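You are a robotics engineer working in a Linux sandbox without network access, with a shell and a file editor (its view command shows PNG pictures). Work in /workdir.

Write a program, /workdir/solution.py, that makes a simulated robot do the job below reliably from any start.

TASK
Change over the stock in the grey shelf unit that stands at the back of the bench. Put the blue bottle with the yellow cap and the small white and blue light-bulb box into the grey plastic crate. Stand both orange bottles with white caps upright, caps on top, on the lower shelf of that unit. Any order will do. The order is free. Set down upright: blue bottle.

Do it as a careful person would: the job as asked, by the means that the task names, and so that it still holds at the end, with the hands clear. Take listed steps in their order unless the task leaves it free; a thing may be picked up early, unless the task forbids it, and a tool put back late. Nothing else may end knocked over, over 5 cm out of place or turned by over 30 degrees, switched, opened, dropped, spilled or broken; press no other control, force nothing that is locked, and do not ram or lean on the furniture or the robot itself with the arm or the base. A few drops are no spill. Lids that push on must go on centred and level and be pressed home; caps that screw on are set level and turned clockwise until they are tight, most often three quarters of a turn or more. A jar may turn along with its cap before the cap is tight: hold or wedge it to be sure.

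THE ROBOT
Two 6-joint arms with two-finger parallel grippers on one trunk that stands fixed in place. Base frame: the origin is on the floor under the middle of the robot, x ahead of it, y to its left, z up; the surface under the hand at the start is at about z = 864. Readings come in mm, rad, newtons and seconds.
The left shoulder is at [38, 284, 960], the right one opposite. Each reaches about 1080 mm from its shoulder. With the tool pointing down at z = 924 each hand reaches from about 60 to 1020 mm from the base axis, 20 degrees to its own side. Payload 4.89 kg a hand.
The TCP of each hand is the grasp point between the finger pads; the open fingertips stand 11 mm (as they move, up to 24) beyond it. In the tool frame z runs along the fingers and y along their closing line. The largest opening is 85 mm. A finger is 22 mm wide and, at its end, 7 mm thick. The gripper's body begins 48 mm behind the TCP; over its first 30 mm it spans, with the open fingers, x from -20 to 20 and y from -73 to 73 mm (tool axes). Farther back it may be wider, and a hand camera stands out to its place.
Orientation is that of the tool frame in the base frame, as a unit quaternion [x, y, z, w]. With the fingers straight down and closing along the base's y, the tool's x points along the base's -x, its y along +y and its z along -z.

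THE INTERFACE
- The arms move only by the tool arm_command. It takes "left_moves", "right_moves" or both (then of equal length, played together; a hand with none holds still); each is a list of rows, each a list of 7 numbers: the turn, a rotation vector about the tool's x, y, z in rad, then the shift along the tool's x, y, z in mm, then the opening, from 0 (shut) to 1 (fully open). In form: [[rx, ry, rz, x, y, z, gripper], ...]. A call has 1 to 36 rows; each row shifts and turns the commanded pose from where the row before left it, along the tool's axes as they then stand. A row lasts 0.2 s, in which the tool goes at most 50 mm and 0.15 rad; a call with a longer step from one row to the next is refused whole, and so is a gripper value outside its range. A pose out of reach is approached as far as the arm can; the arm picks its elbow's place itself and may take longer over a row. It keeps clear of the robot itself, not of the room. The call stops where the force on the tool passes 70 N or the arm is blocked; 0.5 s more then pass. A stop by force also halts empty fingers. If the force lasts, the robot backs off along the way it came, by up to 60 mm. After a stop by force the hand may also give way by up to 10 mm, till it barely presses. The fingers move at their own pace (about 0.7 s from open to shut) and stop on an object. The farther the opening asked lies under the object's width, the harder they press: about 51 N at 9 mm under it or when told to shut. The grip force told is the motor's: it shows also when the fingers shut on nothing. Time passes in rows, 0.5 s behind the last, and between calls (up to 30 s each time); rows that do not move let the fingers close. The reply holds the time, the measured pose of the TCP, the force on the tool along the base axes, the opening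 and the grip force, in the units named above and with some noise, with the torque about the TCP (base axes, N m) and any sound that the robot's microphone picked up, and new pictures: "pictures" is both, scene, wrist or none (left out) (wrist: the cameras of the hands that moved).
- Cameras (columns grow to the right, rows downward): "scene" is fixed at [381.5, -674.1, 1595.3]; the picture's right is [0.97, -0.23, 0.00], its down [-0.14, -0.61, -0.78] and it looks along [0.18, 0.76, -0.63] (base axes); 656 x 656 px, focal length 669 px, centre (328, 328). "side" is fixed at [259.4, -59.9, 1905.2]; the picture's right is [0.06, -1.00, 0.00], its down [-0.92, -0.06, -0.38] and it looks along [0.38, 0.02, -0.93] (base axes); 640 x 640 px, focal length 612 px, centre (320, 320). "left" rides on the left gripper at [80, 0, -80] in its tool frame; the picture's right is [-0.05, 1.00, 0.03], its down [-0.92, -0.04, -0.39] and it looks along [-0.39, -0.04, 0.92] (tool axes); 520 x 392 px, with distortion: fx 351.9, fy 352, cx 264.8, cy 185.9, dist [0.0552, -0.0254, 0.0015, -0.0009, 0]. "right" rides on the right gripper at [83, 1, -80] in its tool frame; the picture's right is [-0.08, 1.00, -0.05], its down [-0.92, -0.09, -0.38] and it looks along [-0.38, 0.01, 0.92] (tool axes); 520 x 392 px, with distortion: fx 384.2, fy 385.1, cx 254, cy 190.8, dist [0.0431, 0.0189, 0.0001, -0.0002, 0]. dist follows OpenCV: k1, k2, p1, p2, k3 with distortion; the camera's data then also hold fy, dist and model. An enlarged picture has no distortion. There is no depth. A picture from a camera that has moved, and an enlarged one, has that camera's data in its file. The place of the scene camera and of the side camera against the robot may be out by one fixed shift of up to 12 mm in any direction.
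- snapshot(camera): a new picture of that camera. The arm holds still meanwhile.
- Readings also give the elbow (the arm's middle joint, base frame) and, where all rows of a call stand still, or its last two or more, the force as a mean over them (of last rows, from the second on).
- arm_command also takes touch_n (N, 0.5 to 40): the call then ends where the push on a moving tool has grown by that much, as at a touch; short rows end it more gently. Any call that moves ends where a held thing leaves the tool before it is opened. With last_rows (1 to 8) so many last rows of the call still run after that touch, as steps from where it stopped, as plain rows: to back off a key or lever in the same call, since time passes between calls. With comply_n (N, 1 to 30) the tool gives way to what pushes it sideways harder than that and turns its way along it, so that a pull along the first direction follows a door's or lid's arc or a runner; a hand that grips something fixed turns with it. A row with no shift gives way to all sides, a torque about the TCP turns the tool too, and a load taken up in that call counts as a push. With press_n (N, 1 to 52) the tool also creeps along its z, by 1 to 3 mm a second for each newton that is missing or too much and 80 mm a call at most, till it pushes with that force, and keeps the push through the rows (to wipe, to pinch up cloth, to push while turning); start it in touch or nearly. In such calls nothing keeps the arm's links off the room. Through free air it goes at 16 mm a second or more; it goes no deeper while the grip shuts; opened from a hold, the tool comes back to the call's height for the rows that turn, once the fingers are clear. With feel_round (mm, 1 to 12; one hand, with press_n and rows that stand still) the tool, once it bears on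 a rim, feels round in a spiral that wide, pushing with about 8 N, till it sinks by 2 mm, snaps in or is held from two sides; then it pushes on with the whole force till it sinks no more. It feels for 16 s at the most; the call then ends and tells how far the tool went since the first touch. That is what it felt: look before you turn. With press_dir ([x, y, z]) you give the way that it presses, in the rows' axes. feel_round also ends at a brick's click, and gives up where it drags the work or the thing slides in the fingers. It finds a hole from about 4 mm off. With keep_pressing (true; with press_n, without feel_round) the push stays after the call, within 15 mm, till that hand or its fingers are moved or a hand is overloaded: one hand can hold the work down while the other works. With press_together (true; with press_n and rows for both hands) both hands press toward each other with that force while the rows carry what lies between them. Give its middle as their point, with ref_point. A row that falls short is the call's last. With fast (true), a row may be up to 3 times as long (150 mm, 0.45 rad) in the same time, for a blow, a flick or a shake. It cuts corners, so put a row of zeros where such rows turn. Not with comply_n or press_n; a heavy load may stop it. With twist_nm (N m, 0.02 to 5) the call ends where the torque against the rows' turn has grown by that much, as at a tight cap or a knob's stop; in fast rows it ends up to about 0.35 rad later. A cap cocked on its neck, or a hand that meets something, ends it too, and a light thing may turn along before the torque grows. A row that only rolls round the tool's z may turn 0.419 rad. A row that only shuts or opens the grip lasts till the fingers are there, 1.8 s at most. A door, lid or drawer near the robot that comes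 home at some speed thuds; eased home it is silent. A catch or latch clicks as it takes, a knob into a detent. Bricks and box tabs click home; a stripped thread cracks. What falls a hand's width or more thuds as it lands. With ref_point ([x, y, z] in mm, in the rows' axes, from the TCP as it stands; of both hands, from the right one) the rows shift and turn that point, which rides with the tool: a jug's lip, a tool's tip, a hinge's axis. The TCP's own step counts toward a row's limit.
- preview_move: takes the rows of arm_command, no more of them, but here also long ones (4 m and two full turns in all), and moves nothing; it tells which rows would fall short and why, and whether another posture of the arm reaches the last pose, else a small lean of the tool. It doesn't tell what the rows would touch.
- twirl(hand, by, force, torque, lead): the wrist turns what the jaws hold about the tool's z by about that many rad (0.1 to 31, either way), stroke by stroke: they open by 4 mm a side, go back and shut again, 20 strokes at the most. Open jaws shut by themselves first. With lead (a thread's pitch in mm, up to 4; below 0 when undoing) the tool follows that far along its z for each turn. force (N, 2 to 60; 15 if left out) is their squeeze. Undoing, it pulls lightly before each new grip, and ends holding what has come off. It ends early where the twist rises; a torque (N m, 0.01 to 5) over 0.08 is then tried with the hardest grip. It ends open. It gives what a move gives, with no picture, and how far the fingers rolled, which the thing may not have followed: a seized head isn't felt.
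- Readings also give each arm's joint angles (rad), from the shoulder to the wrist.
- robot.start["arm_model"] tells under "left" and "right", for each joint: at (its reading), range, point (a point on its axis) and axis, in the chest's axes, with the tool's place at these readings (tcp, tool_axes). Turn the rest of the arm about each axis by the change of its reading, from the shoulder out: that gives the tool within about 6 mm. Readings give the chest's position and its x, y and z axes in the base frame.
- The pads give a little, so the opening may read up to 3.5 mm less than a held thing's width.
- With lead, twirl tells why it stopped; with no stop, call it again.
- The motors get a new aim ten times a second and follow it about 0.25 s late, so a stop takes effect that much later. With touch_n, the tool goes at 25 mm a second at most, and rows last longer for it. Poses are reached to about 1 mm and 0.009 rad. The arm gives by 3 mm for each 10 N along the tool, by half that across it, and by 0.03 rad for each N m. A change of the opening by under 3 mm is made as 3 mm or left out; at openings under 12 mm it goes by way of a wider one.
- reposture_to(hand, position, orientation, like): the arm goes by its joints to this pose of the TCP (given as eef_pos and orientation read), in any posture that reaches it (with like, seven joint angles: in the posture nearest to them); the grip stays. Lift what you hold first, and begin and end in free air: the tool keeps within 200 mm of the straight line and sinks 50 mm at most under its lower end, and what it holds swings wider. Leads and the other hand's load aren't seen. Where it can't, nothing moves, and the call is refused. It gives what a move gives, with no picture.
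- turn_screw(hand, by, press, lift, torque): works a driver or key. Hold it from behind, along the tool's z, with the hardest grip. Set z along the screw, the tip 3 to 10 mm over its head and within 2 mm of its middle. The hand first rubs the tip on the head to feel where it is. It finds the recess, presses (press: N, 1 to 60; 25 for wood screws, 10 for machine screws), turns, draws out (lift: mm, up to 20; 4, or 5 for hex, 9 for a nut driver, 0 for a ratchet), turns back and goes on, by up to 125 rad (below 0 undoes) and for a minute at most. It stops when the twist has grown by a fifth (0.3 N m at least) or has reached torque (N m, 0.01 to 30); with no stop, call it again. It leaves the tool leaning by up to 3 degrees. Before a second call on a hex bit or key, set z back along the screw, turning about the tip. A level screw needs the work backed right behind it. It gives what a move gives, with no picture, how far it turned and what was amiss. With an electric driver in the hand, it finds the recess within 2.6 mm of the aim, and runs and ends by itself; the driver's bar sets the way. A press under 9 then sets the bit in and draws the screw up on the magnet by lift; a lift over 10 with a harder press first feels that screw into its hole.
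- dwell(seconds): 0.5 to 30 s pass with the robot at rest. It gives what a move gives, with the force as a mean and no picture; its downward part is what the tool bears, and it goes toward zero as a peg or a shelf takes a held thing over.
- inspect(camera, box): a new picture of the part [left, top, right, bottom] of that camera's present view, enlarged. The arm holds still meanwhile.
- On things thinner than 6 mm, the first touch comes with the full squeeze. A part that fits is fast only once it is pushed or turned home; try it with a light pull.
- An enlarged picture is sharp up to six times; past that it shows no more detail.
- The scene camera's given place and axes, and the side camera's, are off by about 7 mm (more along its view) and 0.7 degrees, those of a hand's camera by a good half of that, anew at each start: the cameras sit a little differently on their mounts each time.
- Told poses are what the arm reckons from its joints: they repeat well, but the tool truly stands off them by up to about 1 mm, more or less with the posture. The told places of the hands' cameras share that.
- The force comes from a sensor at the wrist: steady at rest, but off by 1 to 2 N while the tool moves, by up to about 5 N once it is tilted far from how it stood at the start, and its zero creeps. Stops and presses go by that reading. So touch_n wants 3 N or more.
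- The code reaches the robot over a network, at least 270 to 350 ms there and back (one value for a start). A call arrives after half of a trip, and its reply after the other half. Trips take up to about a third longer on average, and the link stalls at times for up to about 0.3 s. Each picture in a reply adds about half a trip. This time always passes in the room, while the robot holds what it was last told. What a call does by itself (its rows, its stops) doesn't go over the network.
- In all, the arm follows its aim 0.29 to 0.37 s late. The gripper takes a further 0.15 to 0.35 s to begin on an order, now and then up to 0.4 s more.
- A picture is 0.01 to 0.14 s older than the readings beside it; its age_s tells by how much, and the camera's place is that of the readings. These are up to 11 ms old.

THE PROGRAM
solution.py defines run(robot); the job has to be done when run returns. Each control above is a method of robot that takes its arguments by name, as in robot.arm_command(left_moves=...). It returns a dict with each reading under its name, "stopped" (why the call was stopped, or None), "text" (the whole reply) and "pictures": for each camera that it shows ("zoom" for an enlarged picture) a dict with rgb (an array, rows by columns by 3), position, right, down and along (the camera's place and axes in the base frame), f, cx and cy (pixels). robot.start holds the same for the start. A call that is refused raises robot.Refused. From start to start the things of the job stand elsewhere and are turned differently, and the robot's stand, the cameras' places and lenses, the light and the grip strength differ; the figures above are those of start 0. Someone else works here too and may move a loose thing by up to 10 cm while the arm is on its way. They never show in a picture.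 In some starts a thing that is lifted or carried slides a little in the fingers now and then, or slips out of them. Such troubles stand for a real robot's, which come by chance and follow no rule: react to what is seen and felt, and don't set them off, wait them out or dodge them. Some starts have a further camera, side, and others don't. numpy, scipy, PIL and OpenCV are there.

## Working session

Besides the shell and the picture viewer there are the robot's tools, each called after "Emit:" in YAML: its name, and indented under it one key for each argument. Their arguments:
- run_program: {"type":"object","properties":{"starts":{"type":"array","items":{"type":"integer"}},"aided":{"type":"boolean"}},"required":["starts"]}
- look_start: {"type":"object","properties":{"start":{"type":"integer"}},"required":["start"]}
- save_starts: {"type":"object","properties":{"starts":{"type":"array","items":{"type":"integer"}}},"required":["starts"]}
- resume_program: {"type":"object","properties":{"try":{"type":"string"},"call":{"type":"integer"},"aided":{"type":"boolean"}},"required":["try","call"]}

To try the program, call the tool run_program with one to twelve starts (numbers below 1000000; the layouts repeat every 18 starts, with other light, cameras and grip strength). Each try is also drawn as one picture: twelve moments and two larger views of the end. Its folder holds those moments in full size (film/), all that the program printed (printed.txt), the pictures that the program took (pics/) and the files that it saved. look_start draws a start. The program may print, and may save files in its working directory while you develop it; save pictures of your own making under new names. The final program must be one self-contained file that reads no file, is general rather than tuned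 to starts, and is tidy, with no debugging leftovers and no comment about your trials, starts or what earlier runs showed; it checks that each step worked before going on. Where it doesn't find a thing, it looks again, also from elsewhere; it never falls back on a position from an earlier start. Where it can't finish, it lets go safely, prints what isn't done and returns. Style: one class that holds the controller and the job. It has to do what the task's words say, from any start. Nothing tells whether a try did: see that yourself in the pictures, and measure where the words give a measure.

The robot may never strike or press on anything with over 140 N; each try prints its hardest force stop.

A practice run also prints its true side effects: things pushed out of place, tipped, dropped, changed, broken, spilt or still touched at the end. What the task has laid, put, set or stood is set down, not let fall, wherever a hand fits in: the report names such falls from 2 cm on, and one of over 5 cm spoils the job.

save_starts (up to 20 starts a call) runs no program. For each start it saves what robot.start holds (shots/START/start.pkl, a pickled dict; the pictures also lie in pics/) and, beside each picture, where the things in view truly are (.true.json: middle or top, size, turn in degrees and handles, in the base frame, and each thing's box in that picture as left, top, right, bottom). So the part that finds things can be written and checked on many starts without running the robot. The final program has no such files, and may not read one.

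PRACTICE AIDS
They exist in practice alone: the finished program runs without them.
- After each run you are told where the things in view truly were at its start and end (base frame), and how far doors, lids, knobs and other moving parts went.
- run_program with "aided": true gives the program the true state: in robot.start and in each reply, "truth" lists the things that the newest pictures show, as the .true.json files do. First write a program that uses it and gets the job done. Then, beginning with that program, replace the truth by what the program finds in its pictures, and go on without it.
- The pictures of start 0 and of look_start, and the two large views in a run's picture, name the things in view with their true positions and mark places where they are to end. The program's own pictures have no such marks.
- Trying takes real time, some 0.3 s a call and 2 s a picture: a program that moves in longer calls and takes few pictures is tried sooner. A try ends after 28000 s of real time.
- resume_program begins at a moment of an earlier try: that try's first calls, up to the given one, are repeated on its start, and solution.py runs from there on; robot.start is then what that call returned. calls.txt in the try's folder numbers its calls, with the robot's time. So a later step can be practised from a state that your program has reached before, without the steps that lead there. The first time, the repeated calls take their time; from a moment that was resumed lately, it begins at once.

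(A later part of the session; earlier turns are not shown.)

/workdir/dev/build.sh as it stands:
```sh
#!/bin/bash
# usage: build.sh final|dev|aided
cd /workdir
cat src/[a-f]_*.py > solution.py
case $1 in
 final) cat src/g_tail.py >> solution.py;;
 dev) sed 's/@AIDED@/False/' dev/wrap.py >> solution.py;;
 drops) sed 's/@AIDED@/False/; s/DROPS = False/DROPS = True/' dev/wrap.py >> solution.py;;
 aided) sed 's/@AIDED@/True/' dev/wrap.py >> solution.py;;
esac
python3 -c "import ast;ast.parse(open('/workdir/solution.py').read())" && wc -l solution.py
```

```bash
cd /workdir; dev/build.sh final; cat src/a_head.py src/b_shapes.py src/c_robot.py
```

```text
1373 solution.py
"""Change over the stock of a shelf unit with a two-armed robot.

Things are found by fitting their shapes to the pictures, arm moves are planned round
them, and every pick and set-down is checked by sight and by feel.

Lengths are in mm, angles in rad, forces in N. A pose is a 4 x 4 matrix; a thing's own
origin is the middle of its foot. The jaws always close along a level line, so the state
of a hand is (x, y, z, heading, pitch), with the pitch measured down from level.
"""
from itertools import islice, product
from types import SimpleNamespace

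import cv2
import numpy as np
from scipy.ndimage import maximum_filter1d
from scipy.spatial.transform import Rotation

DEG = np.pi / 180
UP = np.array([0.0, 0.0, 1.0])
HANDS = ("left", "right")
FULL_OPENING = 85
PAD_MIDDLE = 5  # how far the middle of the pads lies beyond the TCP
HOVER = 12  # height of a load over its support just after a lift and before a set-down
RISE = np.array([0, 0, 1, 0, 0])
STATE_MM = np.array([1, 1, 1, 250, 250])  # what each part of a state counts as a length
SHELF_TOP = 70
CRATE_FLOOR = 12

# Colours of surfaces, and for each the mix of red, green and blue that falls at its outline.
ORANGE, BLUE, YELLOW, WHITE, GREY, DARK, LABEL = range(7)
CONTRAST = np.float32([[1, -.5, -.5], [-1, 0, 1], [1, 0, -1], [.2, .4, .4], [.2, .4, .4]])
REVERSED = np.float32([0, 0, 0, .3, 1, 0])  # how much an outline counts where that mix rises instead
# Rounds of a search: points rated on the shape, tries made of each pose, poses kept, share of the slack.
SEARCH_ROUNDS = ((24, 1, 3000, 1), (70, 1, 500, 1), (70, 8, 150, 1), (150, 8, 50, .8), (300, 12, 15, .6),
                 (1000, 16, 5, .45), (1000, 40, 3, .33), (1000, 60, 1, .25))


# ---- Geometry ----

inverse = np.linalg.inv


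def norm(vectors):
    return np.linalg.norm(vectors, axis=-1)


def dot(first, second):
    return np.einsum("...i,...i->...", first, second)


def unit(vectors):
    return vectors / (norm(vectors)[..., None] + 1e-9)


def level(heading):
    return np.stack([np.cos(heading), np.sin(heading), np.zeros_like(heading)], -1)


def heading_of(vectors):
    return np.arctan2(vectors[..., 1], vectors[..., 0])


def grid(*axes):
    """Every combination of the given values, one to a row."""
    return np.stack(np.meshgrid(*axes, indexing="ij"), -1).reshape(-1, len(axes)).astype(float)


def leading(flags):
    """How many flags are true before the first that is not."""
    return int(np.argmin(np.r_[flags, False]))


def pose_from_axes(x, y, z, place):
    pose = np.zeros(np.shape(place)[:-1] + (4, 4))
    pose[..., :3, :] = np.stack([x, y, z, place], -1)
    pose[..., 3, 3] = 1
    return pose


def make_pose(place=(0, 0, 0), turn=(0, 0, 0)):
    """Poses from places and rotation vectors."""
    place, turn = np.broadcast_arrays(np.asarray(place, float), np.asarray(turn, float))
    return pose_from_axes(*np.moveaxis(Rotation.from_rotvec(turn.copy()).as_matrix(), -1, 0), place)


def level_pose(rows):
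    """Poses from rows of (x, y, z, yaw)."""
    return make_pose(rows[..., :3], rows[..., 3:] * UP)


def turned(pose, vectors):
    return vectors @ np.swapaxes(pose[..., :3, :3], -1, -2)


def placed(pose, points):
    return turned(pose, points) + (pose[..., None, :3, 3] if np.ndim(points) > 1 else pose[..., :3, 3])


def turn_of(pose):
    return Rotation.from_matrix(pose[..., :3, :3]).as_rotvec()


def along_line(start, end, step):
    """Points from start to end, both included, at most a step apart."""
    return np.linspace(start, end, int(np.ceil(norm(np.subtract(end, start)) / step)) + 1)


def solids_of(pose, blocks):
    """Blocks (lowest corner, highest corner) as solids: (way into its frame, half size, padding)."""
    return [(make_pose(-(low + high) / 2) @ inverse(pose), (high - low) / 2, 0)
            for low, high in np.array(blocks, float)]


def rod_solid(start, end, radius):
    way = unit(end - start)
    across = unit(np.cross(way, [1, 2, 3]))
    pose = pose_from_axes(way, across, np.cross(way, across), (start + end) / 2)
    return inverse(pose), np.array([norm(end - start) / 2, 0, 0]), radius


def distance_to(solids, points):
    """How far each point is from the nearest solid; below zero if it is inside."""
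    columns = np.ones((4, points.size // 3), np.float32)
    columns[:3] = points.reshape(-1, 3).T
    nearest = np.full(columns.shape[1], 1e3, np.float32)
    for into, half, padding in solids:
        beyond = abs(np.float32(into[:3]) @ columns) - np.float32(half[:, None])
        outside, inside = np.maximum(beyond, 0), np.minimum(beyond.max(0), 0)
        nearest = np.minimum(nearest, np.sqrt(np.einsum("ij,ij->j", outside, outside)) + inside - padding)
    return nearest.reshape(points.shape[:-1])


def first_hit(solids, origins, rays):
    """After how many of its own lengths each ray meets a solid."""
    nearest = np.full(len(rays), np.inf)
    for into, half, padding in solids:
        slope = 1 / (into[:3, :3] @ rays.T + 1e-9)
        middle = -placed(into, np.atleast_2d(origins)).T * slope
        spread = (half[:, None] + padding) * abs(slope)
        enter, leave = (middle - spread).max(0, initial=0), (middle + spread).min(0)
        nearest = np.where(enter < leave, np.minimum(nearest, enter), nearest)
    return nearest


def colour_matches(rgb):
    """For each pixel and each colour, how well the two agree, from -1 to 1; common colours tell little."""
    hue, saturation, value = cv2.split(cv2.cvtColor(rgb, cv2.COLOR_RGB2HSV))
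    orange, blue, yellow = (np.minimum((width - abs((hue - middle + 180) % 360 - 180)) / 4, (saturation - .42) / .1)
                            for middle, width in ((10, 21), (220, 18), (45, 18)))
    grey = (.4 - saturation) / .1
    white, dark = np.minimum(grey, [(value - 60) / 30, (135 - value) / 30])
    matches = np.dstack([orange, blue, yellow, white, grey, dark, -orange])
    return np.float16(matches.clip(-1, np.float32([1, 1, 1, 0, 0, 0, 0])))


def edge_distances(rgb):
    """For each of eight directions and each pixel, the distance to the nearest edge that faces that way."""
    light = cv2.GaussianBlur(np.log(rgb + 40), (0, 0), .8)
    across, down = (np.int16(1000 * cv2.Sobel(light, -1, *order)) for order in ((1, 0), (0, 1)))
    faintest = max(3.3 * float(np.percentile(np.hypot(across, down).max(2), 35)), 80)
    edges = cv2.Canny(across, down, faintest, 2 * faintest, L2gradient=True) > 0
    doubled = np.angle(((across + 1j * np.float32(down)) ** 2).sum(2))
    masks = [np.uint8(~edges | (np.cos(doubled - way * np.pi / 4) < .85)) for way in range(8)]
    return np.float16([cv2.distanceTransform(mask, cv2.DIST_L2, 3).clip(0, 999) for mask in masks])


# ---- Shapes of the things ----

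def outline_rows(first, second, first_normal, second_normal, colour, one_sided=False):
    """Rows of two neighbouring surface points with their normals, a colour and a flag.

    An outline runs between the two wherever only one of them faces the camera; on a
    one-sided row that has to be the first."""
    parts = np.broadcast_arrays(first, second, first_normal, second_normal)
    marks = [np.broadcast_to(mark, parts[0].shape[:-1])[..., None] for mark in (colour, one_sided)]
    return np.concatenate([*parts, *marks], -1).reshape(-1, 14).astype(np.float32)


def creases(lines, step):
    """Outline rows for straight edges that show from every side."""
    rows = []
    for start, end in lines:
        points = along_line(start, end, step)[1:-1]
        way = unit(np.subtract(end, start))
        one = unit(np.cross(way, [1, 2, 3]))
        other = np.cross(way, one)
        rows += [outline_rows(points, points, one, other, GREY),
                 outline_rows(points, points, other, -one, GREY)]
    return np.vstack(rows)


def cuboid(low, high, colour, step):
    """Outline rows and surface rows (point, normal times area, colour) of a block."""
    middle, half = np.add(low, high) / 2, np.diag(np.subtract(high, low) / 2)
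    outline, surface = [], []
    for axis, sign in product(range(3), (1, -1)):
        out, across, way = sign * half[axis], half[axis - 1], half[axis - 2]
        for side in (across, -across):
            points = middle + out + side + along_line(-way, way, step)[1:-1]
            outline += [outline_rows(points, points, unit(out), unit(side), colour),
                        outline_rows(points[::2], points[::2], unit(out), -unit(side), GREY, one_sided=True)]
        area = norm(across) * norm(way) / 4
        surface += [[*middle + out + a * across + b * way, *unit(out) * area, colour]
                    for a, b in product((-.8, -.27, .27, .8), repeat=2)]
    return np.vstack(outline), np.array(surface, np.float32)


def bottle(sections, label):
    """Outline and surface rows of a bottle.

    Sections are (z, half width, half thickness, squareness, colour); the label on both
    flat faces is (lowest z, highest z)."""
    sections = np.array(sections, float)
    rings = [np.linspace(a, b, int(norm(b[:2] - a[:2]) // 8) + 1, endpoint=False)
             for a, b in zip(sections, sections[1:])]
    colour = np.concatenate([[ring[0, 4]] * len(ring) for ring in rings])
    z, wide, thick, power = np.vstack(rings).T[:4, :, None]
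    angle = np.arange(40) * np.pi / 20
    cos, sin = np.cos(angle), np.sin(angle)
    radius = (abs(cos) ** power + abs(sin) ** power) ** (-1 / power)
    points = np.stack([wide * radius * cos, thick * radius * sin, z + 0 * cos], -1)
    around = (np.roll(points, -1, 1) - np.roll(points, 1, 1)) / 2
    rises = unit(np.diff(points, axis=0))
    normals = unit(np.cross(around, np.vstack([rises[:1], rises]) + np.vstack([rises, rises[-1:]])))
    areas = norm(np.cross(around, np.gradient(points, axis=0)))[..., None]
    broad = abs(radius * cos) < .84
    labelled = broad & (z >= label[0]) & (z <= label[1])
    edging = np.where(labelled, GREY, colour[:, None])
    outline = [outline_rows(points, np.roll(points, 1, 1), normals, np.roll(normals, 1, 1), edging),
               outline_rows(points[:-1], points[1:], normals[:-1], normals[1:], edging[:-1])[::2]]
    for height, inward in zip(label, (UP, -UP)):
        hem = broad & (z == height)
        outline.append(outline_rows(points[hem], points[hem], inward + 2 * normals[hem],
                                    inward - 2 * normals[hem], colour[0], one_sided=True))
    surface = np.dstack([points, normals * areas, np.where(labelled, LABEL, colour[:, None])])
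    return np.vstack(outline), np.float32(surface.reshape(-1, 7)[::3])


def shelf_looks():
    lines = [((-80, -307, z), (-80, 307, z)) for z in (50.5, 68, 381, 400)]
    lines += [((88, -307, z), (88, 307, z)) for z in (69, 400, 500)]
    ends = []  # they alone fix the unit along its length, so their points lie closer
    for y in (-308.5, 308.5):
        lines.append(((90, y, SHELF_TOP), (90, y, 500)))
        ends += [((-80, y, 0), (-80, y, 500)), ((-80, y, 500), (90, y, 500)), ((-80, y, 68), (88, y, 68))]
    return np.vstack([creases(lines, 28), creases(ends, 13)]), cuboid((-80, -310, 52), (90, 310, 430), DARK, 25)[1]


def crate_looks():
    lines = [((x, -125, 110), (x, 125, 110)) for x in (-155, 155)]
    lines += [((-155, y, 110), (155, y, 110)) for y in (-125, 125)]
    rim, surface = cuboid((-164, -134, 96), (164, 134, 109), GREY, 16)
    return np.vstack([creases(lines, 16), rim]), surface[:0]


def balls_in(low, high, rounding):
    """Balls (x, y, z, radius) that fill a block: large ones inside, small ones along its edges."""
    balls = []
    for radius, faces in (((high - low).min() / 2, 0), (rounding, 2)):
        first, last = low + radius, high - radius
        centres = grid(*[along_line([a], [b], 28)[:, 0] for a, b in zip(first, last)])
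        centres = centres[(np.isclose(centres, first) | np.isclose(centres, last)).sum(1) >= faces]
        balls += [[*centre, radius + 1] for centre in centres]
    return balls


def shape(looks, blocks, holds=(), rounding=15):
    """All that is known of a kind of thing, in its own frame.

    A hold is (point, axis that the jaws close along or None if it is round, width, opening
    to ask for, merit)."""
    blocks = np.array(blocks, float)
    outline, surface = map(np.random.default_rng(0).permutation, looks)
    return SimpleNamespace(
        outline=outline, surface=surface, blocks=blocks, middle=UP * blocks[-1, 1] / 2,
        spine=np.outer((.2, .5, .8), UP * blocks[-1, 1]),
        corners=np.vstack([grid(*block.T) for block in blocks]),
        balls=np.vstack([balls_in(*block, rounding) for block in blocks]) if holds else None,
        holds=[SimpleNamespace(point=np.array(point), axis=axis, width=width, squeeze=squeeze, merit=merit)
               for point, axis, width, squeeze, merit in holds])


# The unit's x points into it. Its frame also carries the bench and the room that the arms
# keep out of: the wall, the racks to the left and the equipment on the bench to the right.
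SHELF, CRATE = "shelf unit", "crate"
CLEANERS = ("first orange bottle", "second orange bottle")
GEL, BULB, BATTERIES = "blue bottle", "light-bulb box", "battery box"
STOCK = (*CLEANERS, GEL, BULB)
BENCH = [[(-680, -1300, -60), (200, 350, 0)]]
KEEP_OUT = [[(90, -2000, 0), (300, 2000, 1500)], [(-340, 500, -500), (90, 2000, 1500)],
            [(-240, -1300, 0), (90, -390, 130)], [(-200, -1300, 0), (90, -390, 300)],
            [(-680, -1300, 0), (90, -715, 70)]]
# What the arms keep out of, in the base frame, until the unit is found.
UNEXPLORED = [[(320, -2000, 0), (2000, 2000, 1110)], [(450, 580, 0), (2000, 2000, 2500)]]
CLEANER_SHAPE = shape(
    bottle([(0, 30, 12, 2.8, ORANGE), (0, 39, 19, 2.8, ORANGE), (4, 43, 22.5, 2.8, ORANGE),
            (35, 43, 22.3, 2.8, ORANGE), (100, 39.3, 20.5, 2.8, ORANGE), (145, 41, 21.8, 2.8, ORANGE),
            (158.5, 40.5, 21.8, 2.8, ORANGE), (177, 38.3, 21.5, 2.8, ORANGE), (185, 34, 20.3, 2.5, ORANGE),
            (192, 22, 17, 2.2, ORANGE), (195, 15, 15, 2, ORANGE), (200, 15, 15, 2, ORANGE),
            (200, 18.7, 18.7, 2, GREY), (229.5, 18.6, 18.6, 2, GREY), (230.5, 17, 17, 2, GREY),
            (230.5, 0, 0, 2, GREY)], (35, 158.5)),
    [[(-43, -22.5, 0), (43, 22.5, 55)], [(-40, -21, 55), (40, 21, 176)],
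     [(-34, -19, 152), (34, 19, 189)], [(-18, -18, 189), (18, 18, 230)]],
    [((0, 0, 215), None, 37, 0, 0), ((0, 0, 150), 1, 42, 0, 0), ((0, 0, 110), 0, 76, 0, -8)])
SHAPES = {
    SHELF: shape(shelf_looks(), [
        [(-80, -307, 50), (88, 307, SHELF_TOP)], [(-80, -307, 381), (88, 307, 400)],
        [(-80, -310, 0), (90, -307, 500)], [(-80, 307, 0), (90, 310, 500)],
        [(88, -310, 0), (90, 310, 500)]]),
    CRATE: shape(crate_looks(), [
        [(-160, -130, 0), (160, 130, CRATE_FLOOR)],
        [(-165, -135, 0), (-155, 135, 110)], [(155, -135, 0), (165, 135, 110)],
        [(-165, -135, 0), (165, -125, 110)], [(-165, 125, 0), (165, 135, 110)]]),
    CLEANERS[0]: CLEANER_SHAPE,
    CLEANERS[1]: CLEANER_SHAPE,
    GEL: shape(
        bottle([(0, 28, 12, 2.6, BLUE), (0, 35, 18, 2.6, BLUE), (5, 40, 23, 2.6, BLUE),
                (16, 40, 23, 2.6, BLUE), (108, 40.5, 23, 2.6, BLUE), (116, 39, 22.4, 2.6, BLUE),
                (150, 23, 16.5, 2.2, BLUE), (170, 12, 12, 2, BLUE), (175, 11.5, 11.5, 2, BLUE),
                (175, 15, 15, 2, YELLOW), (191.5, 15, 15, 2, YELLOW), (192.5, 14, 14, 2, YELLOW),
                (192.5, 0, 0, 2, YELLOW)], (16, 116)),
        [[(-40, -22.5, 0), (40, 22.5, 122)], [(-30, -19, 122), (30, 19, 148)],
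         [(-15, -15, 148), (15, 15, 215)]],
        [((0, 0, 184), None, 30, 0, 0), ((0, 0, 102), 1, 45, 0, 0), ((0, 0, 95), 0, 79, 0, -8)]),
    BULB: shape(cuboid((-30, -30, 0), (30, 30, 115), WHITE, 10), [[(-30, -30, 0), (30, 30, 115)]],
                [((off * axis, off * (1 - axis), z), axis, 60, 54.5, -abs(off) / 4)
                 for off, z, axis in product((0, -22, 22), (30, 58, 85), (0, 1))], rounding=6),
    BATTERIES: shape(cuboid((-47, -26, 0), (47, 26, 40), ORANGE, 10), [[(-48, -26, 0), (48, 26, 40)]]),
}


# ---- Shape of the robot ----

TRUNK = [[(-200, -560, 700), (190, 560, 800)], [(-120, -30, 800), (-60, 30, 1450)],
         [(-190, -110, 1420), (10, 110, 1700)],
         [(-15, 345, 800), (135, 495, 1030)], [(-15, -495, 800), (135, -345, 1030)]]
CAMERA_CASE = [[(-30, -30, -60), (30, 30, 10)]]
# The ranges of the six joints, less where the arm is stretched or the wrist is flat or folded back.
JOINT_RANGES = np.array([(-2.8, 2.8), (-1.0, 1.8), (.3, 2.7), (-1.0, 4.6), (.25, 2.52), (-3.0, 3.0)])
LINK_RADII = (65, 62, 65, 48, 50, 50)
# Balls along the arm: link, share of its length, radius.
ARM_BALLS = np.array([(link, share, LINK_RADII[link])
                      for link, *span in ((1, .5, 1, 4), (2, .5, .9, 2), (3, .1, .9, 9), (4, -.1, 1, 4),
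                                          (5, -.2, .7, 3))
                      for share in np.linspace(*span)])


def tool_pose(states):
    heading, pitch = states[..., 3], states[..., 4:]
    along = level(heading) * np.cos(pitch) - UP * np.sin(pitch)
    closing = level(heading + np.pi / 2)
    return pose_from_axes(np.cross(closing, along), closing, along, states[..., :3])


def arm_at(hand, states):
    """The arm's corners from shoulder to wrist, its joint angles, and their room to spare as a length."""
    side = 1 if hand == "right" else -1
    x, y, z, tcp = np.moveaxis(tool_pose(states)[..., :3, :], -1, 0)
    shoulder = np.array([60, -420 * side, 960])
    wrist = tcp - 242 * z - shoulder
    reach = np.maximum(norm(wrist[..., :2]), 135)
    swing = heading_of(wrist) - np.arcsin(side * 134 / reach)
    ahead, inward = level(swing), level(swing + side * np.pi / 2)
    lean = np.arctan2(-dot(z, ahead), -z[..., 2])
    last_link = ahead * np.cos(lean)[..., None] - UP * np.sin(lean)[..., None]
    knuckle = wrist - 100 * last_link
    out, high = dot(knuckle, ahead), knuckle[..., 2]
    upper, fore = 425, 392
    bend = np.arccos(np.clip((out ** 2 + high ** 2 - upper ** 2 - fore ** 2) / (2 * upper * fore), -1, 1))
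    lift = np.arctan2(out, high) - np.arctan2(fore * np.sin(bend), upper + fore * np.cos(bend))
    elbow = upper * (ahead * np.sin(lift)[..., None] + UP * np.cos(lift)[..., None])
    joints = np.stack([swing, lift, bend, lift + bend - lean, np.arccos(np.clip(dot(z, inward), -1, 1)),
                       np.arctan2(dot(last_link, y), -dot(last_link, x))], -1)
    spare = np.minimum(joints - JOINT_RANGES[:, 0], JOINT_RANGES[:, 1] - joints).min(-1)
    spare = np.min([spare, 3.0 - abs(states[..., 3] - swing), 1.5 - abs(states[..., 4] - 1.2)], 0)
    corners = np.stack([0 * wrist, 138 * inward, elbow + 138 * inward, elbow + 7 * inward,
                        knuckle - 127 * inward, knuckle, wrist], -2)
    return SimpleNamespace(corners=shoulder + corners, joints=joints,
                           spare=np.minimum(200 * spare, reach - 190))


def arm_balls(corners):
    link, share = ARM_BALLS[:, 0].astype(int), ARM_BALLS[:, 1:2]
    return corners[..., link, :] * (1 - share) + corners[..., link + 1, :] * share


def hand_balls(opening, camera):
    """Balls (x, y, z, radius) that cover a gripper and its camera, in the tool frame."""
    jaw = opening / 2
    tip = np.sqrt(57 ** 2 - (jaw - 4.5) ** 2) - 31.5
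    quarter = [((7, jaw + 4, tip - 4), (7, jaw + 5, tip - 34), 4.5),
               ((11, jaw + 9, tip - 45), (9, jaw + 25, tip - 52), 9.5),
               ((8, .7 * jaw + 36, tip - 67), (8, 61, tip - 98), 10),
               ((9, .4 * jaw + 8, -60), (9, .4 * jaw + 8, -60), 11),
               ((19, 19, -119), (19, 19, -119), 15)]
    rods = [(flip * start, flip * end, radius)
            for flip in grid((1, -1), (1, -1), [1]) for start, end, radius in quarter]
    case = placed(camera, -13 * UP)
    rods += [((0, 0, -68), (0, 0, -68), 20), ((0, -30, -88), (0, 30, -88), 21),
             ((0, 0, -140), (0, 0, -180), 43), ((0, 0, -220), (0, 0, -262), 48),
             ((-44, -10, -98), (-44, 10, -98), 15), ((-44, -10, -113), (-44, 10, -113), 15),
             ((-38, 0, -180), (-38, 0, -180), 14), ((42, 0, -122), case, 12), (case, case, 23)]
    return np.array([[*centre, radius] for start, end, radius in rods
                     for centre in along_line(start, end, 2 * radius)])


def unwound(hand, states):
    """The same states with their headings within half a turn of the arm's own."""
    states = np.array(states, float)
    swing = arm_at(hand, states).joints[..., 0]
    states[..., 3] = swing + (states[..., 3] - swing + np.pi) % (2 * np.pi) - np.pi
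    return states


def backed(states, distance):
    """The states drawn back along the fingers."""
    states = np.array(states, float)
    states[..., :3] -= distance * tool_pose(states)[..., :3, 2]
    return states


def pitch_for(up):
    """The pitch at which a direction in the tool frame points up."""
    return np.arctan2(-up[2], -up[0])


def apart(first, second):
    return norm((first - second) * STATE_MM)


def between(start, end, step):
    return along_line(start * STATE_MM, end * STATE_MM, step) / STATE_MM


def camera_pose(picture):
    return pose_from_axes(*(np.array(picture[key], float) for key in ("right", "down", "along", "position")))


def comfort(room):
    """The merit of having so much free room: it falls steeply as the room runs out."""
    return -100 / (np.clip(room, 0, 30) + 2)
```

```bash
cd /workdir; cat src/d_class.py
```

```text
class Changeover:
    """The controller of both arms and the job that they do."""

    def __init__(self, robot):
        self.robot = robot
        self.reading = robot.start
        self.random = np.random.default_rng(0)
        self.cameras = robot.start["pictures"]
        self.fixed_cameras = [camera for camera in self.cameras if camera not in HANDS]
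        self.lenses = {hand: inverse(self.tool(hand)) @ camera_pose(self.cameras[hand]) for hand in HANDS}
        self.mounts = {camera: np.eye(4) for camera in self.cameras}  # corrections to their told poses
        self.openings = dict.fromkeys(HANDS, FULL_OPENING)
        self.poses = {}  # where each thing was last seen
        self.missing = set(SHAPES)
        self.surveyed = False
        self.load = None  # the grasp on the thing that is being held

    # ---- Readings and commands ----

    def tool(self, hand):
        return make_pose(self.reading[hand + "_eef_pos"],
                         Rotation.from_quat(self.reading[hand + "_orientation"]).as_rotvec())

    def state(self, hand):
        _, closing, along, place = self.tool(hand)[:3].T
        heading = heading_of(closing) - np.pi / 2
        return unwound(hand, [*place, heading, np.arctan2(-along[2], along @ level(heading))])

    def command(self, hand, steps, **options):
        """Sends rows of turns and shifts, and tells why they were stopped, if they were."""
        rows = [[*map(float, step), float(self.openings[hand] / FULL_OPENING)] for step in steps]
        self.reading = self.robot.arm_command(**{hand + "_moves": rows}, **options)
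        if self.load:
            self.poses[self.load.name] = self.tool(self.load.hand) @ self.load.grip
        return self.reading["stopped"]

    def set_jaws(self, hand, opening):
        self.openings[hand] = min(opening, FULL_OPENING)
        self.command(hand, np.zeros((3, 6)))

    def weigh(self, hand, sink=0):
        """The downward force on the tool at rest, after it has sunk by so much."""
        self.command(hand, [[0, 0, 0, *-sink * self.tool(hand)[2, :3]], *np.zeros((4, 6))])
        return -self.reading.get(hand + "_mean force", self.reading[hand + "_ft_force"])[2]

    def follow(self, hand, path, pace=33, **options):
        """Runs along a path, slowly where there is little room, and tells why it stopped, if it did."""
        pace = np.minimum(np.maximum(self.present_room(hand)(path[1:]).min(1), 5), pace)
        joint_steps = abs(np.diff(arm_at(hand, path).joints, axis=0)).max(1)
        times = np.r_[0, np.cumsum(np.maximum(apart(path[1:], path[:-1]) / pace, joint_steps / .14))]
        ticks = np.linspace(0, times[-1], int(times[-1]) + 2)[1:]
        states = np.column_stack([np.interp(ticks, times, part) for part in path.T])
        for leg in np.array_split(states, len(states) // 30 + 1):
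            poses = np.vstack([[self.tool(hand)], tool_pose(leg)])
            moves = inverse(poses[:-1]) @ poses[1:]
            steps = np.c_[turn_of(moves), moves[:, :3, 3]]
            shares = int(norm(steps[0, :3]) / .145) + 1
            steps = np.vstack([steps[0] / shares] * shares + [steps[1:]])
            stopped = self.command(hand, steps, **options)
            if stopped or apart(self.state(hand), leg[-1]) > 12:
                return stopped or "the arm fell short"
        return None

    def move(self, hand, goal, stop_short=0, **options):
        """Goes to a state by a free way, or to within so much of it along that way."""
        path = self.route(self.present_room(hand), self.state(hand), goal)
        if path is None:
            raise RuntimeError(f"the {hand} hand found no free way")
        to_go = np.cumsum(apart(path[1:], path[:-1])[::-1])
        path = path[:max(2, 1 + np.count_nonzero(to_go >= stop_short))]
        stopped = self.follow(hand, path, 22 if self.load else 33, **options)
        if stopped:
            raise RuntimeError(stopped)

    # ---- Free ways ----

    def solids(self, without=()):
        return [solid for name, pose in self.poses.items() if name not in without
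                for solid in solids_of(pose, SHAPES[name].blocks)]

    @staticmethod
    def arm_solids(hand, state, margin=0):
        corners = [*arm_at(hand, state).corners, backed(state, 70)[:3]]
        return [rod_solid(*rod) for rod in zip(corners, corners[1:], np.r_[LINK_RADII, 95] + margin)]

    def obstacles(self, hand, without=()):
        """All that a hand has to keep clear of; a bottle not yet seen may stand anywhere on the bench."""
        other = HANDS[hand == "left"]
        solids = self.solids(without) + solids_of(np.eye(4), TRUNK)
        solids += self.arm_solids(other, self.state(other), margin=40)
        for camera in self.fixed_cameras:
            solids += solids_of(camera_pose(self.cameras[camera]), CAMERA_CASE)
        if SHELF not in self.poses:
            return solids + solids_of(np.eye(4), UNEXPLORED)
        unseen = [] if self.surveyed else [[(-540, -1300, 0), (0, 330, 240)]]
        return solids + solids_of(self.poses[SHELF], BENCH + KEEP_OUT + unseen)

    def room(self, hand, opening, solids, load=None):
        """A function that tells, for states of a hand, the room left round each part of arm and load.

        A bottle that is held by its cap may swing down at any time, so it needs room to hang plumb too."""
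        balls = hand_balls(opening, self.lenses[hand])
        outermost = balls[balls[:, 3] > 10]
        if load:
            carried = SHAPES[load.name].balls.copy()
            carried[:, :3] = placed(load.grip, carried[:, :3])
            balls, outermost = np.vstack([balls, carried]), np.vstack([outermost, carried[::4]])
        radii = np.r_[balls[:, 3], ARM_BALLS[:, 2]]

        def room_at(states):
            arm, tool = arm_at(hand, states), tool_pose(states)
            centres = np.concatenate([placed(tool, balls[:, :3]), arm_balls(arm.corners)], 1)
            parts = [distance_to(solids, centres) - radii, arm.spare]
            if load and load.hold.axis is None:
                plumb = tool_pose(states * (1, 1, 1, 1, 0) + (0, 0, 0, 0, pitch_for(load.grip[:3, 2])))
                parts.append(distance_to(solids, placed(plumb, carried[:, :3])) - carried[:, 3])
            for link in (1, 3):
                rod = (arm.corners[:, link + 1] - arm.corners[:, link])[:, None]
                offsets = placed(tool, outermost[:, :3]) - arm.corners[:, link, None]
                offsets -= np.clip(dot(offsets, rod) / dot(rod, rod), 0, 1)[..., None] * rod
                parts.append((norm(offsets) - outermost[:, 3]).min(1) - LINK_RADII[link] + 8)
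            return np.column_stack(parts)
        return room_at

    def present_room(self, hand):
        load = self.load if self.load and self.load.hand == hand else None
        opening = min(self.reading[hand + "_grip_width"], FULL_OPENING)
        return self.room(hand, opening, self.obstacles(hand, [load.name] if load else []), load)

    def route(self, room, start, goal):
        """A path of closely spaced states that keeps the widest margin that can be had, or None."""
        ends = np.array([start, goal])
        at_ends = room(ends).min(1) - 1.5
        straight = np.vstack([between(start, goal, 5), goal])
        if apart(start, goal) < 100 and room(straight).min() > min(*at_ends, 20):
            return straight
        for margin, widening in ((30, .2), (20, .08), (13, .04), (7, .01)):
            def clear(states):
                needed = (at_ends + widening * apart(states[:, None], ends)).min(1)
                return room(states).min(1) > np.minimum(needed, margin)

            if clear(straight).all():
                return straight
            path = self.connect(clear, [self.way_out(room, end, margin + 5) for end in ends])
            if path is not None:
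                return self.shortened(clear, path)
        return None

    @staticmethod
    def way_out(room, state, wanted):
        """Small steps from a tight place toward more room."""
        nudges = grid(*[(0, 1, -1)] * 5)
        nudges = 5 * unit(nudges[abs(nudges).sum(1) <= 2]) / STATE_MM
        path = [state]
        for _ in range(50):
            gaps = room(path[-1] + nudges)
            best = np.exp(-gaps / 2.5).sum(1).argmin()
            if best == 0 or gaps[0].min() > wanted:
                break
            path.append(path[-1] + nudges[best])
        return path

    def connect(self, clear, seeds):
        """Grows a random tree from each of two paths until they meet; the path from root to root."""
        trees = [SimpleNamespace(states=seed, parents=list(range(-1, len(seed) - 1))) for seed in seeds]

        def grow(tree, target):
            nearest = int(apart(np.array(tree.states), target).argmin())
            line = between(tree.states[nearest], target, 8)[:60]
            for state in line[:leading(clear(line))][:0:-5][::-1]:
                tree.states.append(state)
                tree.parents.append(nearest)
                nearest = len(tree.states) - 1
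            return nearest

        def to_root(tree, node):
            return [] if node < 0 else [tree.states[node]] + to_root(tree, tree.parents[node])

        for attempt in range(300):
            one, other = trees[attempt % 2], trees[1 - attempt % 2]
            around = one.states[self.random.integers(len(one.states))]
            scatter = self.random.choice([40, 100, 200]) * (self.random.normal(size=5) + RISE / 2)
            tips = [grow(one, around + scatter / STATE_MM)]
            tips.append(grow(other, one.states[tips[0]]))
            if apart(one.states[tips[0]], other.states[tips[1]]) < 1e-3:
                corners = to_root(one, tips[0])[::-1] + to_root(other, tips[1])
                corners = corners[::-1] if attempt % 2 else corners
                return np.vstack([between(a, b, 8) for a, b in zip(corners, corners[1:])])
        return None

    def shortened(self, clear, path):
        """Straightens stretches of a path, in all of its parts or in some."""
        for attempt in range(120):
            first, last = np.sort(self.random.choice(len(path), 2, replace=False))
            straight = np.linspace(path[first], path[last], last - first + 1)
            stretch = (np.where(self.random.random(5) < .4, straight, path[first:last + 1]) if attempt % 2
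                       else np.vstack([between(path[first], path[last], 8), path[last]]))
            if clear(stretch).all():
                path = np.vstack([path[:first], stretch, path[last + 1:]])
        return path

    # ---- Where to look from ----

    def middle(self, name):
        return placed(self.poses[name], SHAPES[name].middle)

    def work_area(self):
        """Points that should stay in sight: the things, or at first what the fixed cameras point at."""
        if SHELF in self.poses:
            return np.vstack([placed(self.poses[SHELF], grid((-450, -50), (-250, 0, 250), [120])),
                              *map(self.middle, self.poses)])
        poses = np.array([camera_pose(self.cameras[camera]) for camera in self.fixed_cameras])
        aims = poses[:, :3, 3] + poses[:, :3, 2] * (1000 - poses[:, 2:3, 3]) / poses[:, 2:3, 2]
        centre = np.clip(aims.mean(0), (500, -900, 0), (900, 900, 1000))
        return centre + grid((-200, 200), (-250, 0, 250), (-100, 200))

    def stand_aside(self, hand):
        """Parks a hand facing the work, where it hides least of it from the fixed cameras."""
        side = 1 if hand == "left" else -1
        bearing, distance, height = grid(np.array([20, 50, 80]) * DEG * side, (400, 500), (1230, 1400)).T
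        places = (60, 420 * side, 0) + level(bearing) * distance[:, None] + UP * height[:, None]
        work = self.work_area()
        states = unwound(hand, np.c_[places, heading_of(work.mean(0) - places), 0 * height + 55 * DEG])
        eyes = np.repeat([self.cameras[camera]["position"] for camera in self.fixed_cameras], len(work), 0)
        rays = np.tile(work, (len(self.fixed_cameras), 1)) - eyes
        merits = comfort(self.present_room(hand)(states).min(1))
        for number, state in enumerate(states):
            arm = self.arm_solids(hand, state)
            merits[number] += min(distance_to(arm, work).min(), 600) / 150
            merits[number] -= 10 * np.mean(first_hit(arm, eyes, rays) < 1)
        ways = apart(states, self.state(hand))
        for best in np.argsort(ways / 600 - merits)[:3]:
            if ways[best] < 80 or self.attempt(self.move, hand, states[best]):
                return

    def viewpoint(self, hand, target, heading, pitch, distance):
        """A free state from which the hand's camera sees a point, as near as may be to the view asked for."""
        views = grid(heading + np.arange(-90, 91, 15) * DEG, np.arange(30, 106, 15) * DEG,
                     distance + np.arange(-50, 451, 100))
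        states = np.c_[np.zeros((len(views), 3)), views[:, :2]]
        eyes = tool_pose(states) @ self.lenses[hand]
        rays = views[:, 2:] * turned(eyes, np.array([0, -.1, 1]))
        states[:, :3] = target - rays - eyes[:, :3, 3]
        states = unwound(hand, states)
        cost = norm((views - (heading, pitch, distance)) * (1, 2, .004))
        cost += 3 * (first_hit(solids_of(self.poses[SHELF], SHAPES[SHELF].blocks), target - rays, rays) < 1)
        cost[self.present_room(hand)(states).min(1) < 33] = np.inf
        return states[cost.argmin()] if np.isfinite(cost.min()) else None
```

```bash
cd /workdir; cat src/e_vision.py
```

```text
    # ---- Pictures ----

    def look(self, cameras):
        """New views from some cameras, free of distortion."""
        boxes = {camera: [0, 0, *self.cameras[camera]["rgb"].shape[1::-1]] for camera in cameras}
        return [self.make_view(camera, self.robot.inspect(camera=camera, box=box)["pictures"]["zoom"])
                for camera, box in boxes.items()]

    def make_view(self, camera, picture):
        """A picture with its camera's data, its match with each colour, and the depth of the robot in it."""
        rgb = cv2.GaussianBlur(np.float32(picture["rgb"]), (0, 0), .8)
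        view = SimpleNamespace(camera=camera, told=inverse(camera_pose(picture)), focal=float(picture["f"]),
                               centre=np.float32([picture["cx"], picture["cy"]]) - .5, rgb=rgb,
                               matches=colour_matches(rgb), distances=edge_distances(rgb),
                               robot=np.full(rgb.shape[:2], np.inf, np.float32))
        balls = []
        for hand in HANDS:
            gripper = hand_balls(min(self.reading[hand + "_grip_width"], FULL_OPENING), self.lenses[hand])
            arm = arm_balls(arm_at(hand, self.state(hand)).corners)
            balls += zip(placed(self.into(view) @ self.tool(hand), gripper[:, :3]), gripper[:, 3])
            balls += zip(placed(self.into(view), arm), ARM_BALLS[:, 2])
        all_round = unit(grid(*[np.arange(-2, 3)] * 3))
        for centre, radius in sorted(balls, key=lambda ball: -ball[0][2]):
            points = centre + all_round * (radius + 2.5 + centre[2] / 100)
            points = points[points[:, 2] > 15]
            if len(points) > 2:
                cv2.fillConvexPoly(view.robot, cv2.convexHull(np.int32(self.pixels(view, points))), centre[2])
        return view

    def into(self, view):
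        """The way from the base frame into a view's camera."""
        return self.mounts[view.camera] @ view.told

    @staticmethod
    def pixels(view, points):
        return view.centre + view.focal * points[..., :2] / np.maximum(points[..., 2:], 1)

    def lookup(self, view, points):
        """The row and column at which points show, and whether they are in the picture and clear of the robot."""
        column, row = np.moveaxis(np.int32(self.pixels(view, points) + .5), -1, 0)
        height, width = view.robot.shape
        inside = (column > 1) & (column < width - 2) & (row > 1) & (row < height - 2) & (points[..., 2] > 15)
        spots = row.clip(0, height - 1), column.clip(0, width - 1)
        return spots, inside & (view.robot[spots] > points[..., 2])

    def depths(self, view, solids, pixels):
        """How far along a camera's axis the nearest solid lies at each of some pixels."""
        camera = inverse(self.into(view))
        rays = np.c_[(pixels - view.centre) / view.focal, np.ones(len(pixels))]
        return first_hit(solids, camera[:3, 3], turned(camera, rays))

    @staticmethod
    def contour(rows, poses):
        """The outline points of a shape at poses in a camera's frame: pose number, point, normal and colour."""
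        eyes = -np.einsum("nji,nj->ni", poses[:, :3, :3], poses[:, :3, 3])
        one = eyes @ rows[:, 6:9].T - dot(rows[:, 0:3], rows[:, 6:9])
        other = eyes @ rows[:, 9:12].T - dot(rows[:, 3:6], rows[:, 9:12])
        on = np.nonzero((one * other < 0) & (one * rows[:, 13] >= 0))
        poses, rows, share = poses[on[0]], rows[on[1]], (one[on] / (one[on] - other[on]))[:, None]
        points = dot(poses[:, :3, :3], (rows[:, 0:3] + share * (rows[:, 3:6] - rows[:, 0:3]))[:, None])
        normals = dot(poses[:, :2, :3], (rows[:, 6:9] + share * (rows[:, 9:12] - rows[:, 6:9]))[:, None])
        return on[0], points + poses[:, :3, 3], unit(normals), np.int32(rows[:, 12])

    # ---- Fitting shapes to pictures ----

    def edges(self, name, pose, view, reach):
        """The points of a thing's outline, each with its offset to the picture's edge within reach."""
        _, points, normals, colours = self.contour(SHAPES[name].outline, self.into(view) @ pose[None])
        shown = self.lookup(view, points)[1]
        if shown.any():
            hiding = self.solids([name]) + solids_of(pose, SHAPES[name].blocks if name in (SHELF, CRATE) else [])
            shown &= self.depths(view, hiding, self.pixels(view, points)) > points[:, 2] - 14
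        if shown.sum() < 5:
            return None
        points, normals, colours = points[shown], normals[shown], colours[shown]
        scale = view.focal / np.median(points[:, 2])
        span = int(np.clip(reach * scale, 3, 45))
        steps = np.arange(-span - 2, span + 3)
        spots = self.pixels(view, points)[:, None] + steps[:, None] * normals[:, None]
        sideways = (normals[:, ::-1] * [1, -1])[:, None]
        strips = sum(cv2.remap(view.rgb, np.float32(spots + shift * sideways), None, cv2.INTER_LINEAR,
                               borderMode=cv2.BORDER_REPLICATE) for shift in (-2, 0, 2)) / 3
        fall = -np.gradient(dot(strips, CONTRAST[colours, None]), axis=1)
        fall = np.maximum(fall, -fall * REVERSED[colours, None])
        before, here, after = fall[:, :-2], fall[:, 1:-1], fall[:, 2:]
        peaks = here / (here + 4) * ((here >= before) & (here > after) & (here > .8))
        offsets = steps[1:-1] + np.clip((after - before) / (2 * (2 * here - before - after) + 1e-6), -.5, .5)

        # The points first vote for one shift of the whole outline; each then takes its edge near that.
        soft = np.max([maximum_filter1d(peaks, 2 * k + 1, axis=1) * np.exp(-(k / (1 + span / 6)) ** 2)
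                       for k in range(2 + span // 3)], 0)
        shifts = grid(*[np.linspace(-span, span, 21)] * 2)
        shifts = shifts[norm(shifts) <= span]
        each = np.arange(len(points))
        votes = soft[each, np.rint(shifts @ normals.T).astype(int) + span + 1].mean(1)
        shift = shifts[np.argmax(votes * (1 - .15 * (norm(shifts) / span) ** 2))]
        weights = peaks * np.exp(-((offsets - (normals @ shift)[:, None]) / (1.5 + span / 3)) ** 2)
        best = each, weights.argmax(1)
        return SimpleNamespace(points=points, normals=normals, offsets=offsets[best], weights=weights[best],
                               noise=.6 * np.hypot(1, scale))

    def holding(self, name):
        return self.load is not None and self.load.name == name

    def freedom(self, name, poses):
        """For poses of a thing, the frame in which it can move, and how freely it turns and shifts on each axis."""
        if self.holding(name):
            return self.tool(self.load.hand), np.array([.03, .06, .02, 2, .7, 2])
        askew = abs(poses[..., 2, :3]).max(-1, keepdims=True) < np.cos(2 * DEG)
        spreads = np.where(askew, [.03, .03, 4, 3, 3, 3], [.0005, .0005, 4, 3, 3, .3 if self.surveyed else 2])
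        spreads[..., 2] /= norm(turned(poses, SHAPES[name].corners - SHAPES[name].middle)[..., :2]).max(-1)
        return make_pose(placed(poses, SHAPES[name].middle)), spreads

    def fit(self, poses, views, reaches, cameras=()):
        """The poses of things, moved until outlines and edges agree; some cameras may move on their mounts too."""
        names = list(poses)
        pivots, spreads = map(list, zip(*map(self.freedom, names, poses.values())))
        play = [np.repeat((.007, 5) if camera in HANDS else (.013, 12), 3) for camera in cameras]
        spreads = np.array(spreads + play)
        shared = np.zeros_like(spreads)
        if cameras:  # all things stand on one bench, so they rise and sink together
            spreads[:len(names), 5], shared[:len(names), 5] = .3, 10
        stiffness = inverse(np.diag(spreads.ravel() ** 2) + np.outer(shared, shared))
        total = np.ravel([np.r_[turn_of(pose), pose[:3, 3]]
                          for pose in [np.eye(4)] * len(names) + [self.mounts[camera] for camera in cameras]])
        for reach in reaches:
            equations = [np.zeros((1, len(total) + 2))]
            for (number, name), view in product(enumerate(names), views):
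                found = self.edges(name, poses[name], view, reach)
                if found is None:
                    continue
                points, back = found.points, inverse(self.into(view) @ pivots[number])
                pull = np.c_[found.normals, -dot(found.normals, points[:, :2]) / points[:, 2]]
                pull *= view.focal / points[:, 2:] / found.noise
                slopes = np.zeros((len(points), len(spreads), 6))
                slopes[:, number] = np.c_[np.cross(placed(back, points), turned(back, pull)), turned(back, pull)]
                if view.camera in cameras:
                    slopes[:, len(names) + cameras.index(view.camera)] = np.c_[np.cross(points, pull), pull]
                equations.append(np.c_[found.weights * min(1, 30 / len(points)), found.offsets / found.noise,
                                       slopes.reshape(len(points), -1)])
            equations = np.vstack(equations)
            weights, offsets, slopes = equations[:, 0], equations[:, 1], equations[:, 2:]
            trust = weights
            for tolerance in (6, 3, 2, 1.5, 1.5):
                step = np.linalg.solve(slopes.T * trust @ slopes + stiffness,
                                       slopes.T @ (trust * offsets) - stiffness @ total)
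                trust = weights / (1 + ((offsets - slopes @ step) / tolerance) ** 2) ** 2
            total += step
            moves = make_pose(step.reshape(-1, 6)[:, 3:], step.reshape(-1, 6)[:, :3])
            for name, pivot, move in zip(names, pivots, moves):
                poses[name] = pivot @ move @ inverse(pivot) @ poses[name]
            for camera, move in zip(cameras, moves[len(names):]):
                self.mounts[camera] = move @ self.mounts[camera]
        return poses

    # ---- Finding things ----

    def judge(self, name, views):
        """A function that tells, for poses of a thing, how much the views speak for each and how much they show.

        A full view counts one, but less if racks or equipment may be in its way. Outlines may be
        off by a slack; a share of the shape is quicker to rate."""
        shape, others = SHAPES[name], self.solids([name])
        clutter = [] if name == SHELF else solids_of(self.poses[SHELF], KEEP_OUT)
        screens = []
        for view in views:
            rows, columns = (np.arange(0, size, 4) + 1.5 for size in view.robot.shape)
            depths = self.depths(view, others, grid(rows, columns)[:, ::-1]).reshape(len(rows), -1)
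            screens.append(np.float32(depths + 10).repeat(4, 0).repeat(4, 1))

        def rate(poses, slack, detail=1000):
            surface = shape.surface[:detail]
            totals = np.zeros((2, len(poses)))
            for view, screen in zip(views, screens):
                eye = inverse(self.into(view))[:3, 3]
                weights = np.where(first_hit(clutter, eye, placed(poses, shape.middle) - eye) < 1, .3, 1)
                local = np.float32(self.into(view) @ poses)
                points = placed(local, surface[:, :3])
                areas = np.maximum(-dot(turned(local, surface[:, 3:6]), points), 0) / dot(points, points) ** 1.5
                spots, free = self.lookup(view, points)
                areas *= (free & (screen[spots] > points[..., 2])) / (areas.sum(1, keepdims=True) + 1e-12)
                matches = np.maximum(view.matches[(*spots, np.int32(surface[:, 6]))], np.float32(-4 / slack))
                totals += weights * [dot(areas, matches), areas.sum(1)]

                number, points, normals, _ = self.contour(shape.outline[:2 * detail], local)
                spots, free = self.lookup(view, points)
                lengths = (free & (screen[spots] > points[:, 2])) / np.bincount(number)[number]
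                leeway = slack + abs(points[:, 2]) * (.003 if self.surveyed else .012)
                ways = np.int32(heading_of(normals) * 8 / np.pi + [[8.5], [12.5]]) % 8
                misses = view.distances[(ways, *spots)] * points[:, 2] / view.focal / leeway
                along, across = np.clip(1.15 - misses, 0, 1)
                scores = along - across - .1
                if name == BULB:  # it has no telling colour, but is brighter than what is round it
                    out = leeway[:, None] * np.pad(normals, ((0, 0), (0, 1)))
                    inner, outer = (view.rgb[self.lookup(view, points + way)[0]].min(1) + 20 for way in (-out, out))
                    scores += np.clip(2 * np.log(inner / outer) - .2, -.5, .4)
                totals += weights * [np.bincount(number, lengths * part, len(poses)) for part in (scores, 1)]
            if self.holding(name):  # it may turn between the pads, but seldom slides
                pads = placed(inverse(self.poses[name]) @ self.tool(self.load.hand), PAD_MIDDLE * UP)
                totals[0] -= norm(placed(poses - self.poses[name], pads)) / 70
            elif name not in (SHELF, CRATE):
                totals[0] -= 2 * totals[1] * (distance_to(others, placed(poses, shape.spine)).min(1) < 3)
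            return totals / 2
        return rate

    def guesses(self, name):
        """Ever wider sets of poses that a thing may have, each with the slack that its spacing calls for."""
        if name == SHELF:
            if name in self.poses:
                shifts = np.arange(-45, 46, 15)
                yield self.poses[name] @ level_pose(grid(shifts, shifts, shifts / 2, shifts / 600)), 7
            distance, bearing, turn = grid(np.arange(650, 1450, 35), np.arange(-80, 81, 2), np.arange(-36, 37, 6)).T
            yield level_pose(np.c_[level(bearing * DEG) * distance[:, None] + 860 * UP, (bearing + turn) * DEG]), 30
        elif self.holding(name):
            slides = np.arange(-60, 61, 12)
            moves = grid([0], np.arange(-100, 101, 5) * DEG, [0], slides, [0], slides)
            yield self.tool(self.load.hand) @ make_pose(moves[:, 3:], moves[:, :3]) @ self.load.grip, 8
        else:
            tilts = (0, 90) if name in STOCK else (0,)
            if name in self.poses:
                near = self.middle(name) + grid(*[np.arange(-135, 136, 15)] * 2, [0])
                yield self.resting(name, near, tilts), 10
                if name in self.missing and name in STOCK:
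                    yield self.resting(name, near, (25, 45, 65, 115)), 10
            if name in (GEL, BULB):
                shelf = grid(np.arange(-60, 61, 15), np.arange(-285, 286, 15), [0])
                yield self.resting(name, placed(self.poses[SHELF], shelf), tilts), 10
            bench = grid(np.arange(-650, 60, 25), np.arange(-725, 330, 25), [0])
            yield self.resting(name, placed(self.poses[SHELF], bench), tilts), 16

    def settled(self, name, poses):
        """Poses of a thing, each brought to rest on the bench, the lower shelf or the crate."""
        shape, bench = SHAPES[name], self.poses[SHELF]
        starts = placed(poses, shape.middle) * (1, 1, 0) + (bench[2, 3] + 300) * UP
        falls = np.minimum(first_hit(self.solids([name, BATTERIES, *STOCK]), starts, 0 * starts - UP), 300)
        rises = starts[:, 2] - falls - placed(poses, shape.corners)[..., 2].min(1)
        return make_pose(rises[:, None] * UP) @ poses

    def resting(self, name, points, tilts):
        """The poses of a thing that rests at some points, turned any way."""
        yaws, tilts = grid(np.arange(19) * 360 / 19, tilts).T[..., None] * DEG
        turns = make_pose(turn=yaws * UP) @ make_pose(turn=tilts * (1, 0, 0)) @ make_pose(-SHAPES[name].middle)
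        return self.settled(name, (make_pose(points)[:, None] @ turns).reshape(-1, 4, 4))

    def search(self, name, rate, poses, slack):
        """The best pose near any of many, which are thinned out and then shaken ever more finely."""
        for detail, tries, keep, fineness in SEARCH_ROUNDS:
            poses = np.repeat(poses, tries, 0)
            pivots, spreads = self.freedom(name, poses)
            shakes = self.random.normal(size=(len(poses), 6)) * spreads * slack * fineness / 6
            shakes[::tries] = 0
            poses = pivots @ make_pose(shakes[:, 3:], shakes[:, :3]) @ inverse(pivots) @ poses
            scores = np.concatenate([rate(batch, slack * fineness, detail)[0]
                                     for batch in np.array_split(poses, len(poses) // 1000 + 1)]).reshape(-1, tries)
            order = np.argsort(-scores.max(1))
            poses = poses[order * tries + scores.argmax(1)[order]]
            cells = np.c_[placed(poses, SHAPES[name].spine[::2]).reshape(-1, 6) // (1.5 * slack),
                          heading_of(poses[:, :3, 0]) % np.pi // (np.pi / 4)]
            poses = poses[np.sort(np.unique(cells, axis=0, return_index=True)[1])[:keep]]
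        return poses[0]

    def locate(self, name, views, trust=1):
        """Refits a thing where it was. Unless it fits well there, it is sought farther and farther away.

        The greater the trust in the old pose, the more clearly another one has to be better."""
        rate = self.judge(name, views)
        faint = not self.surveyed or name == SHELF or (name == BULB and self.holding(name))
        fair = .11 if faint else .24  # the quality that counts as a find

        def finding(pose, reaches=(12, 8, 5, 3)):
            pose = self.fit({name: pose}, views, reaches if self.surveyed else ())[name]
            evidence, shown = rate(pose[None], 3 if self.surveyed else 8)[:, 0]
            return SimpleNamespace(pose=pose, evidence=evidence, shown=shown, quality=evidence / (shown + .05))

        best = SimpleNamespace(evidence=.2, quality=0)
        if name not in self.missing:
            best = finding(self.poses[name], ())
            if best.shown < .25:
                return
            refitted = finding(best.pose)
            if refitted.evidence > best.evidence + .04 * trust:
                best = refitted
        if best.quality < fair * (2.5 - 1.2 * trust):
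            for poses, slack in self.guesses(name):
                other = finding(self.search(name, rate, poses, slack))
                if (other.quality > max(best.quality + .2 * trust, fair)
                        and other.evidence > max(best.evidence, .2 * trust) + .2 * trust):
                    best = other
                if best.quality > fair * (1 - trust / 2):
                    break
        if best.quality > fair / 3:
            self.poses[name] = best.pose
            self.missing.discard(name)
        elif not self.holding(name):
            self.missing.add(name)

    def observe(self, views):
        """Brings the poses of all loose things up to date, and with them how the load sits in the hand."""
        for name in sorted([*STOCK, BATTERIES, CRATE], key=self.holding, reverse=True):
            self.locate(name, views, trust=(.5 if name == BULB else .1) if self.holding(name) else 1)
        if self.load:
            self.load.grip = inverse(self.tool(self.load.hand)) @ self.poses[self.load.name]

    def calibrate(self, views):
        """Finds everything and how the cameras sit, in turns, as the one sharpens the other."""
        for last in (False, False, True):
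            self.surveyed = last
            for name in SHAPES:
                self.locate(name, views, trust=0)
            found = {name: self.settled(name, self.poses[name][None])[0]
                     for name in SHAPES if name not in self.missing}
            reaches = (7, 5, 4, 3) if last else (25, 20, 14, 10, 7, 5)
            self.poses.update(self.fit(found, views, reaches, list(self.cameras)))
```

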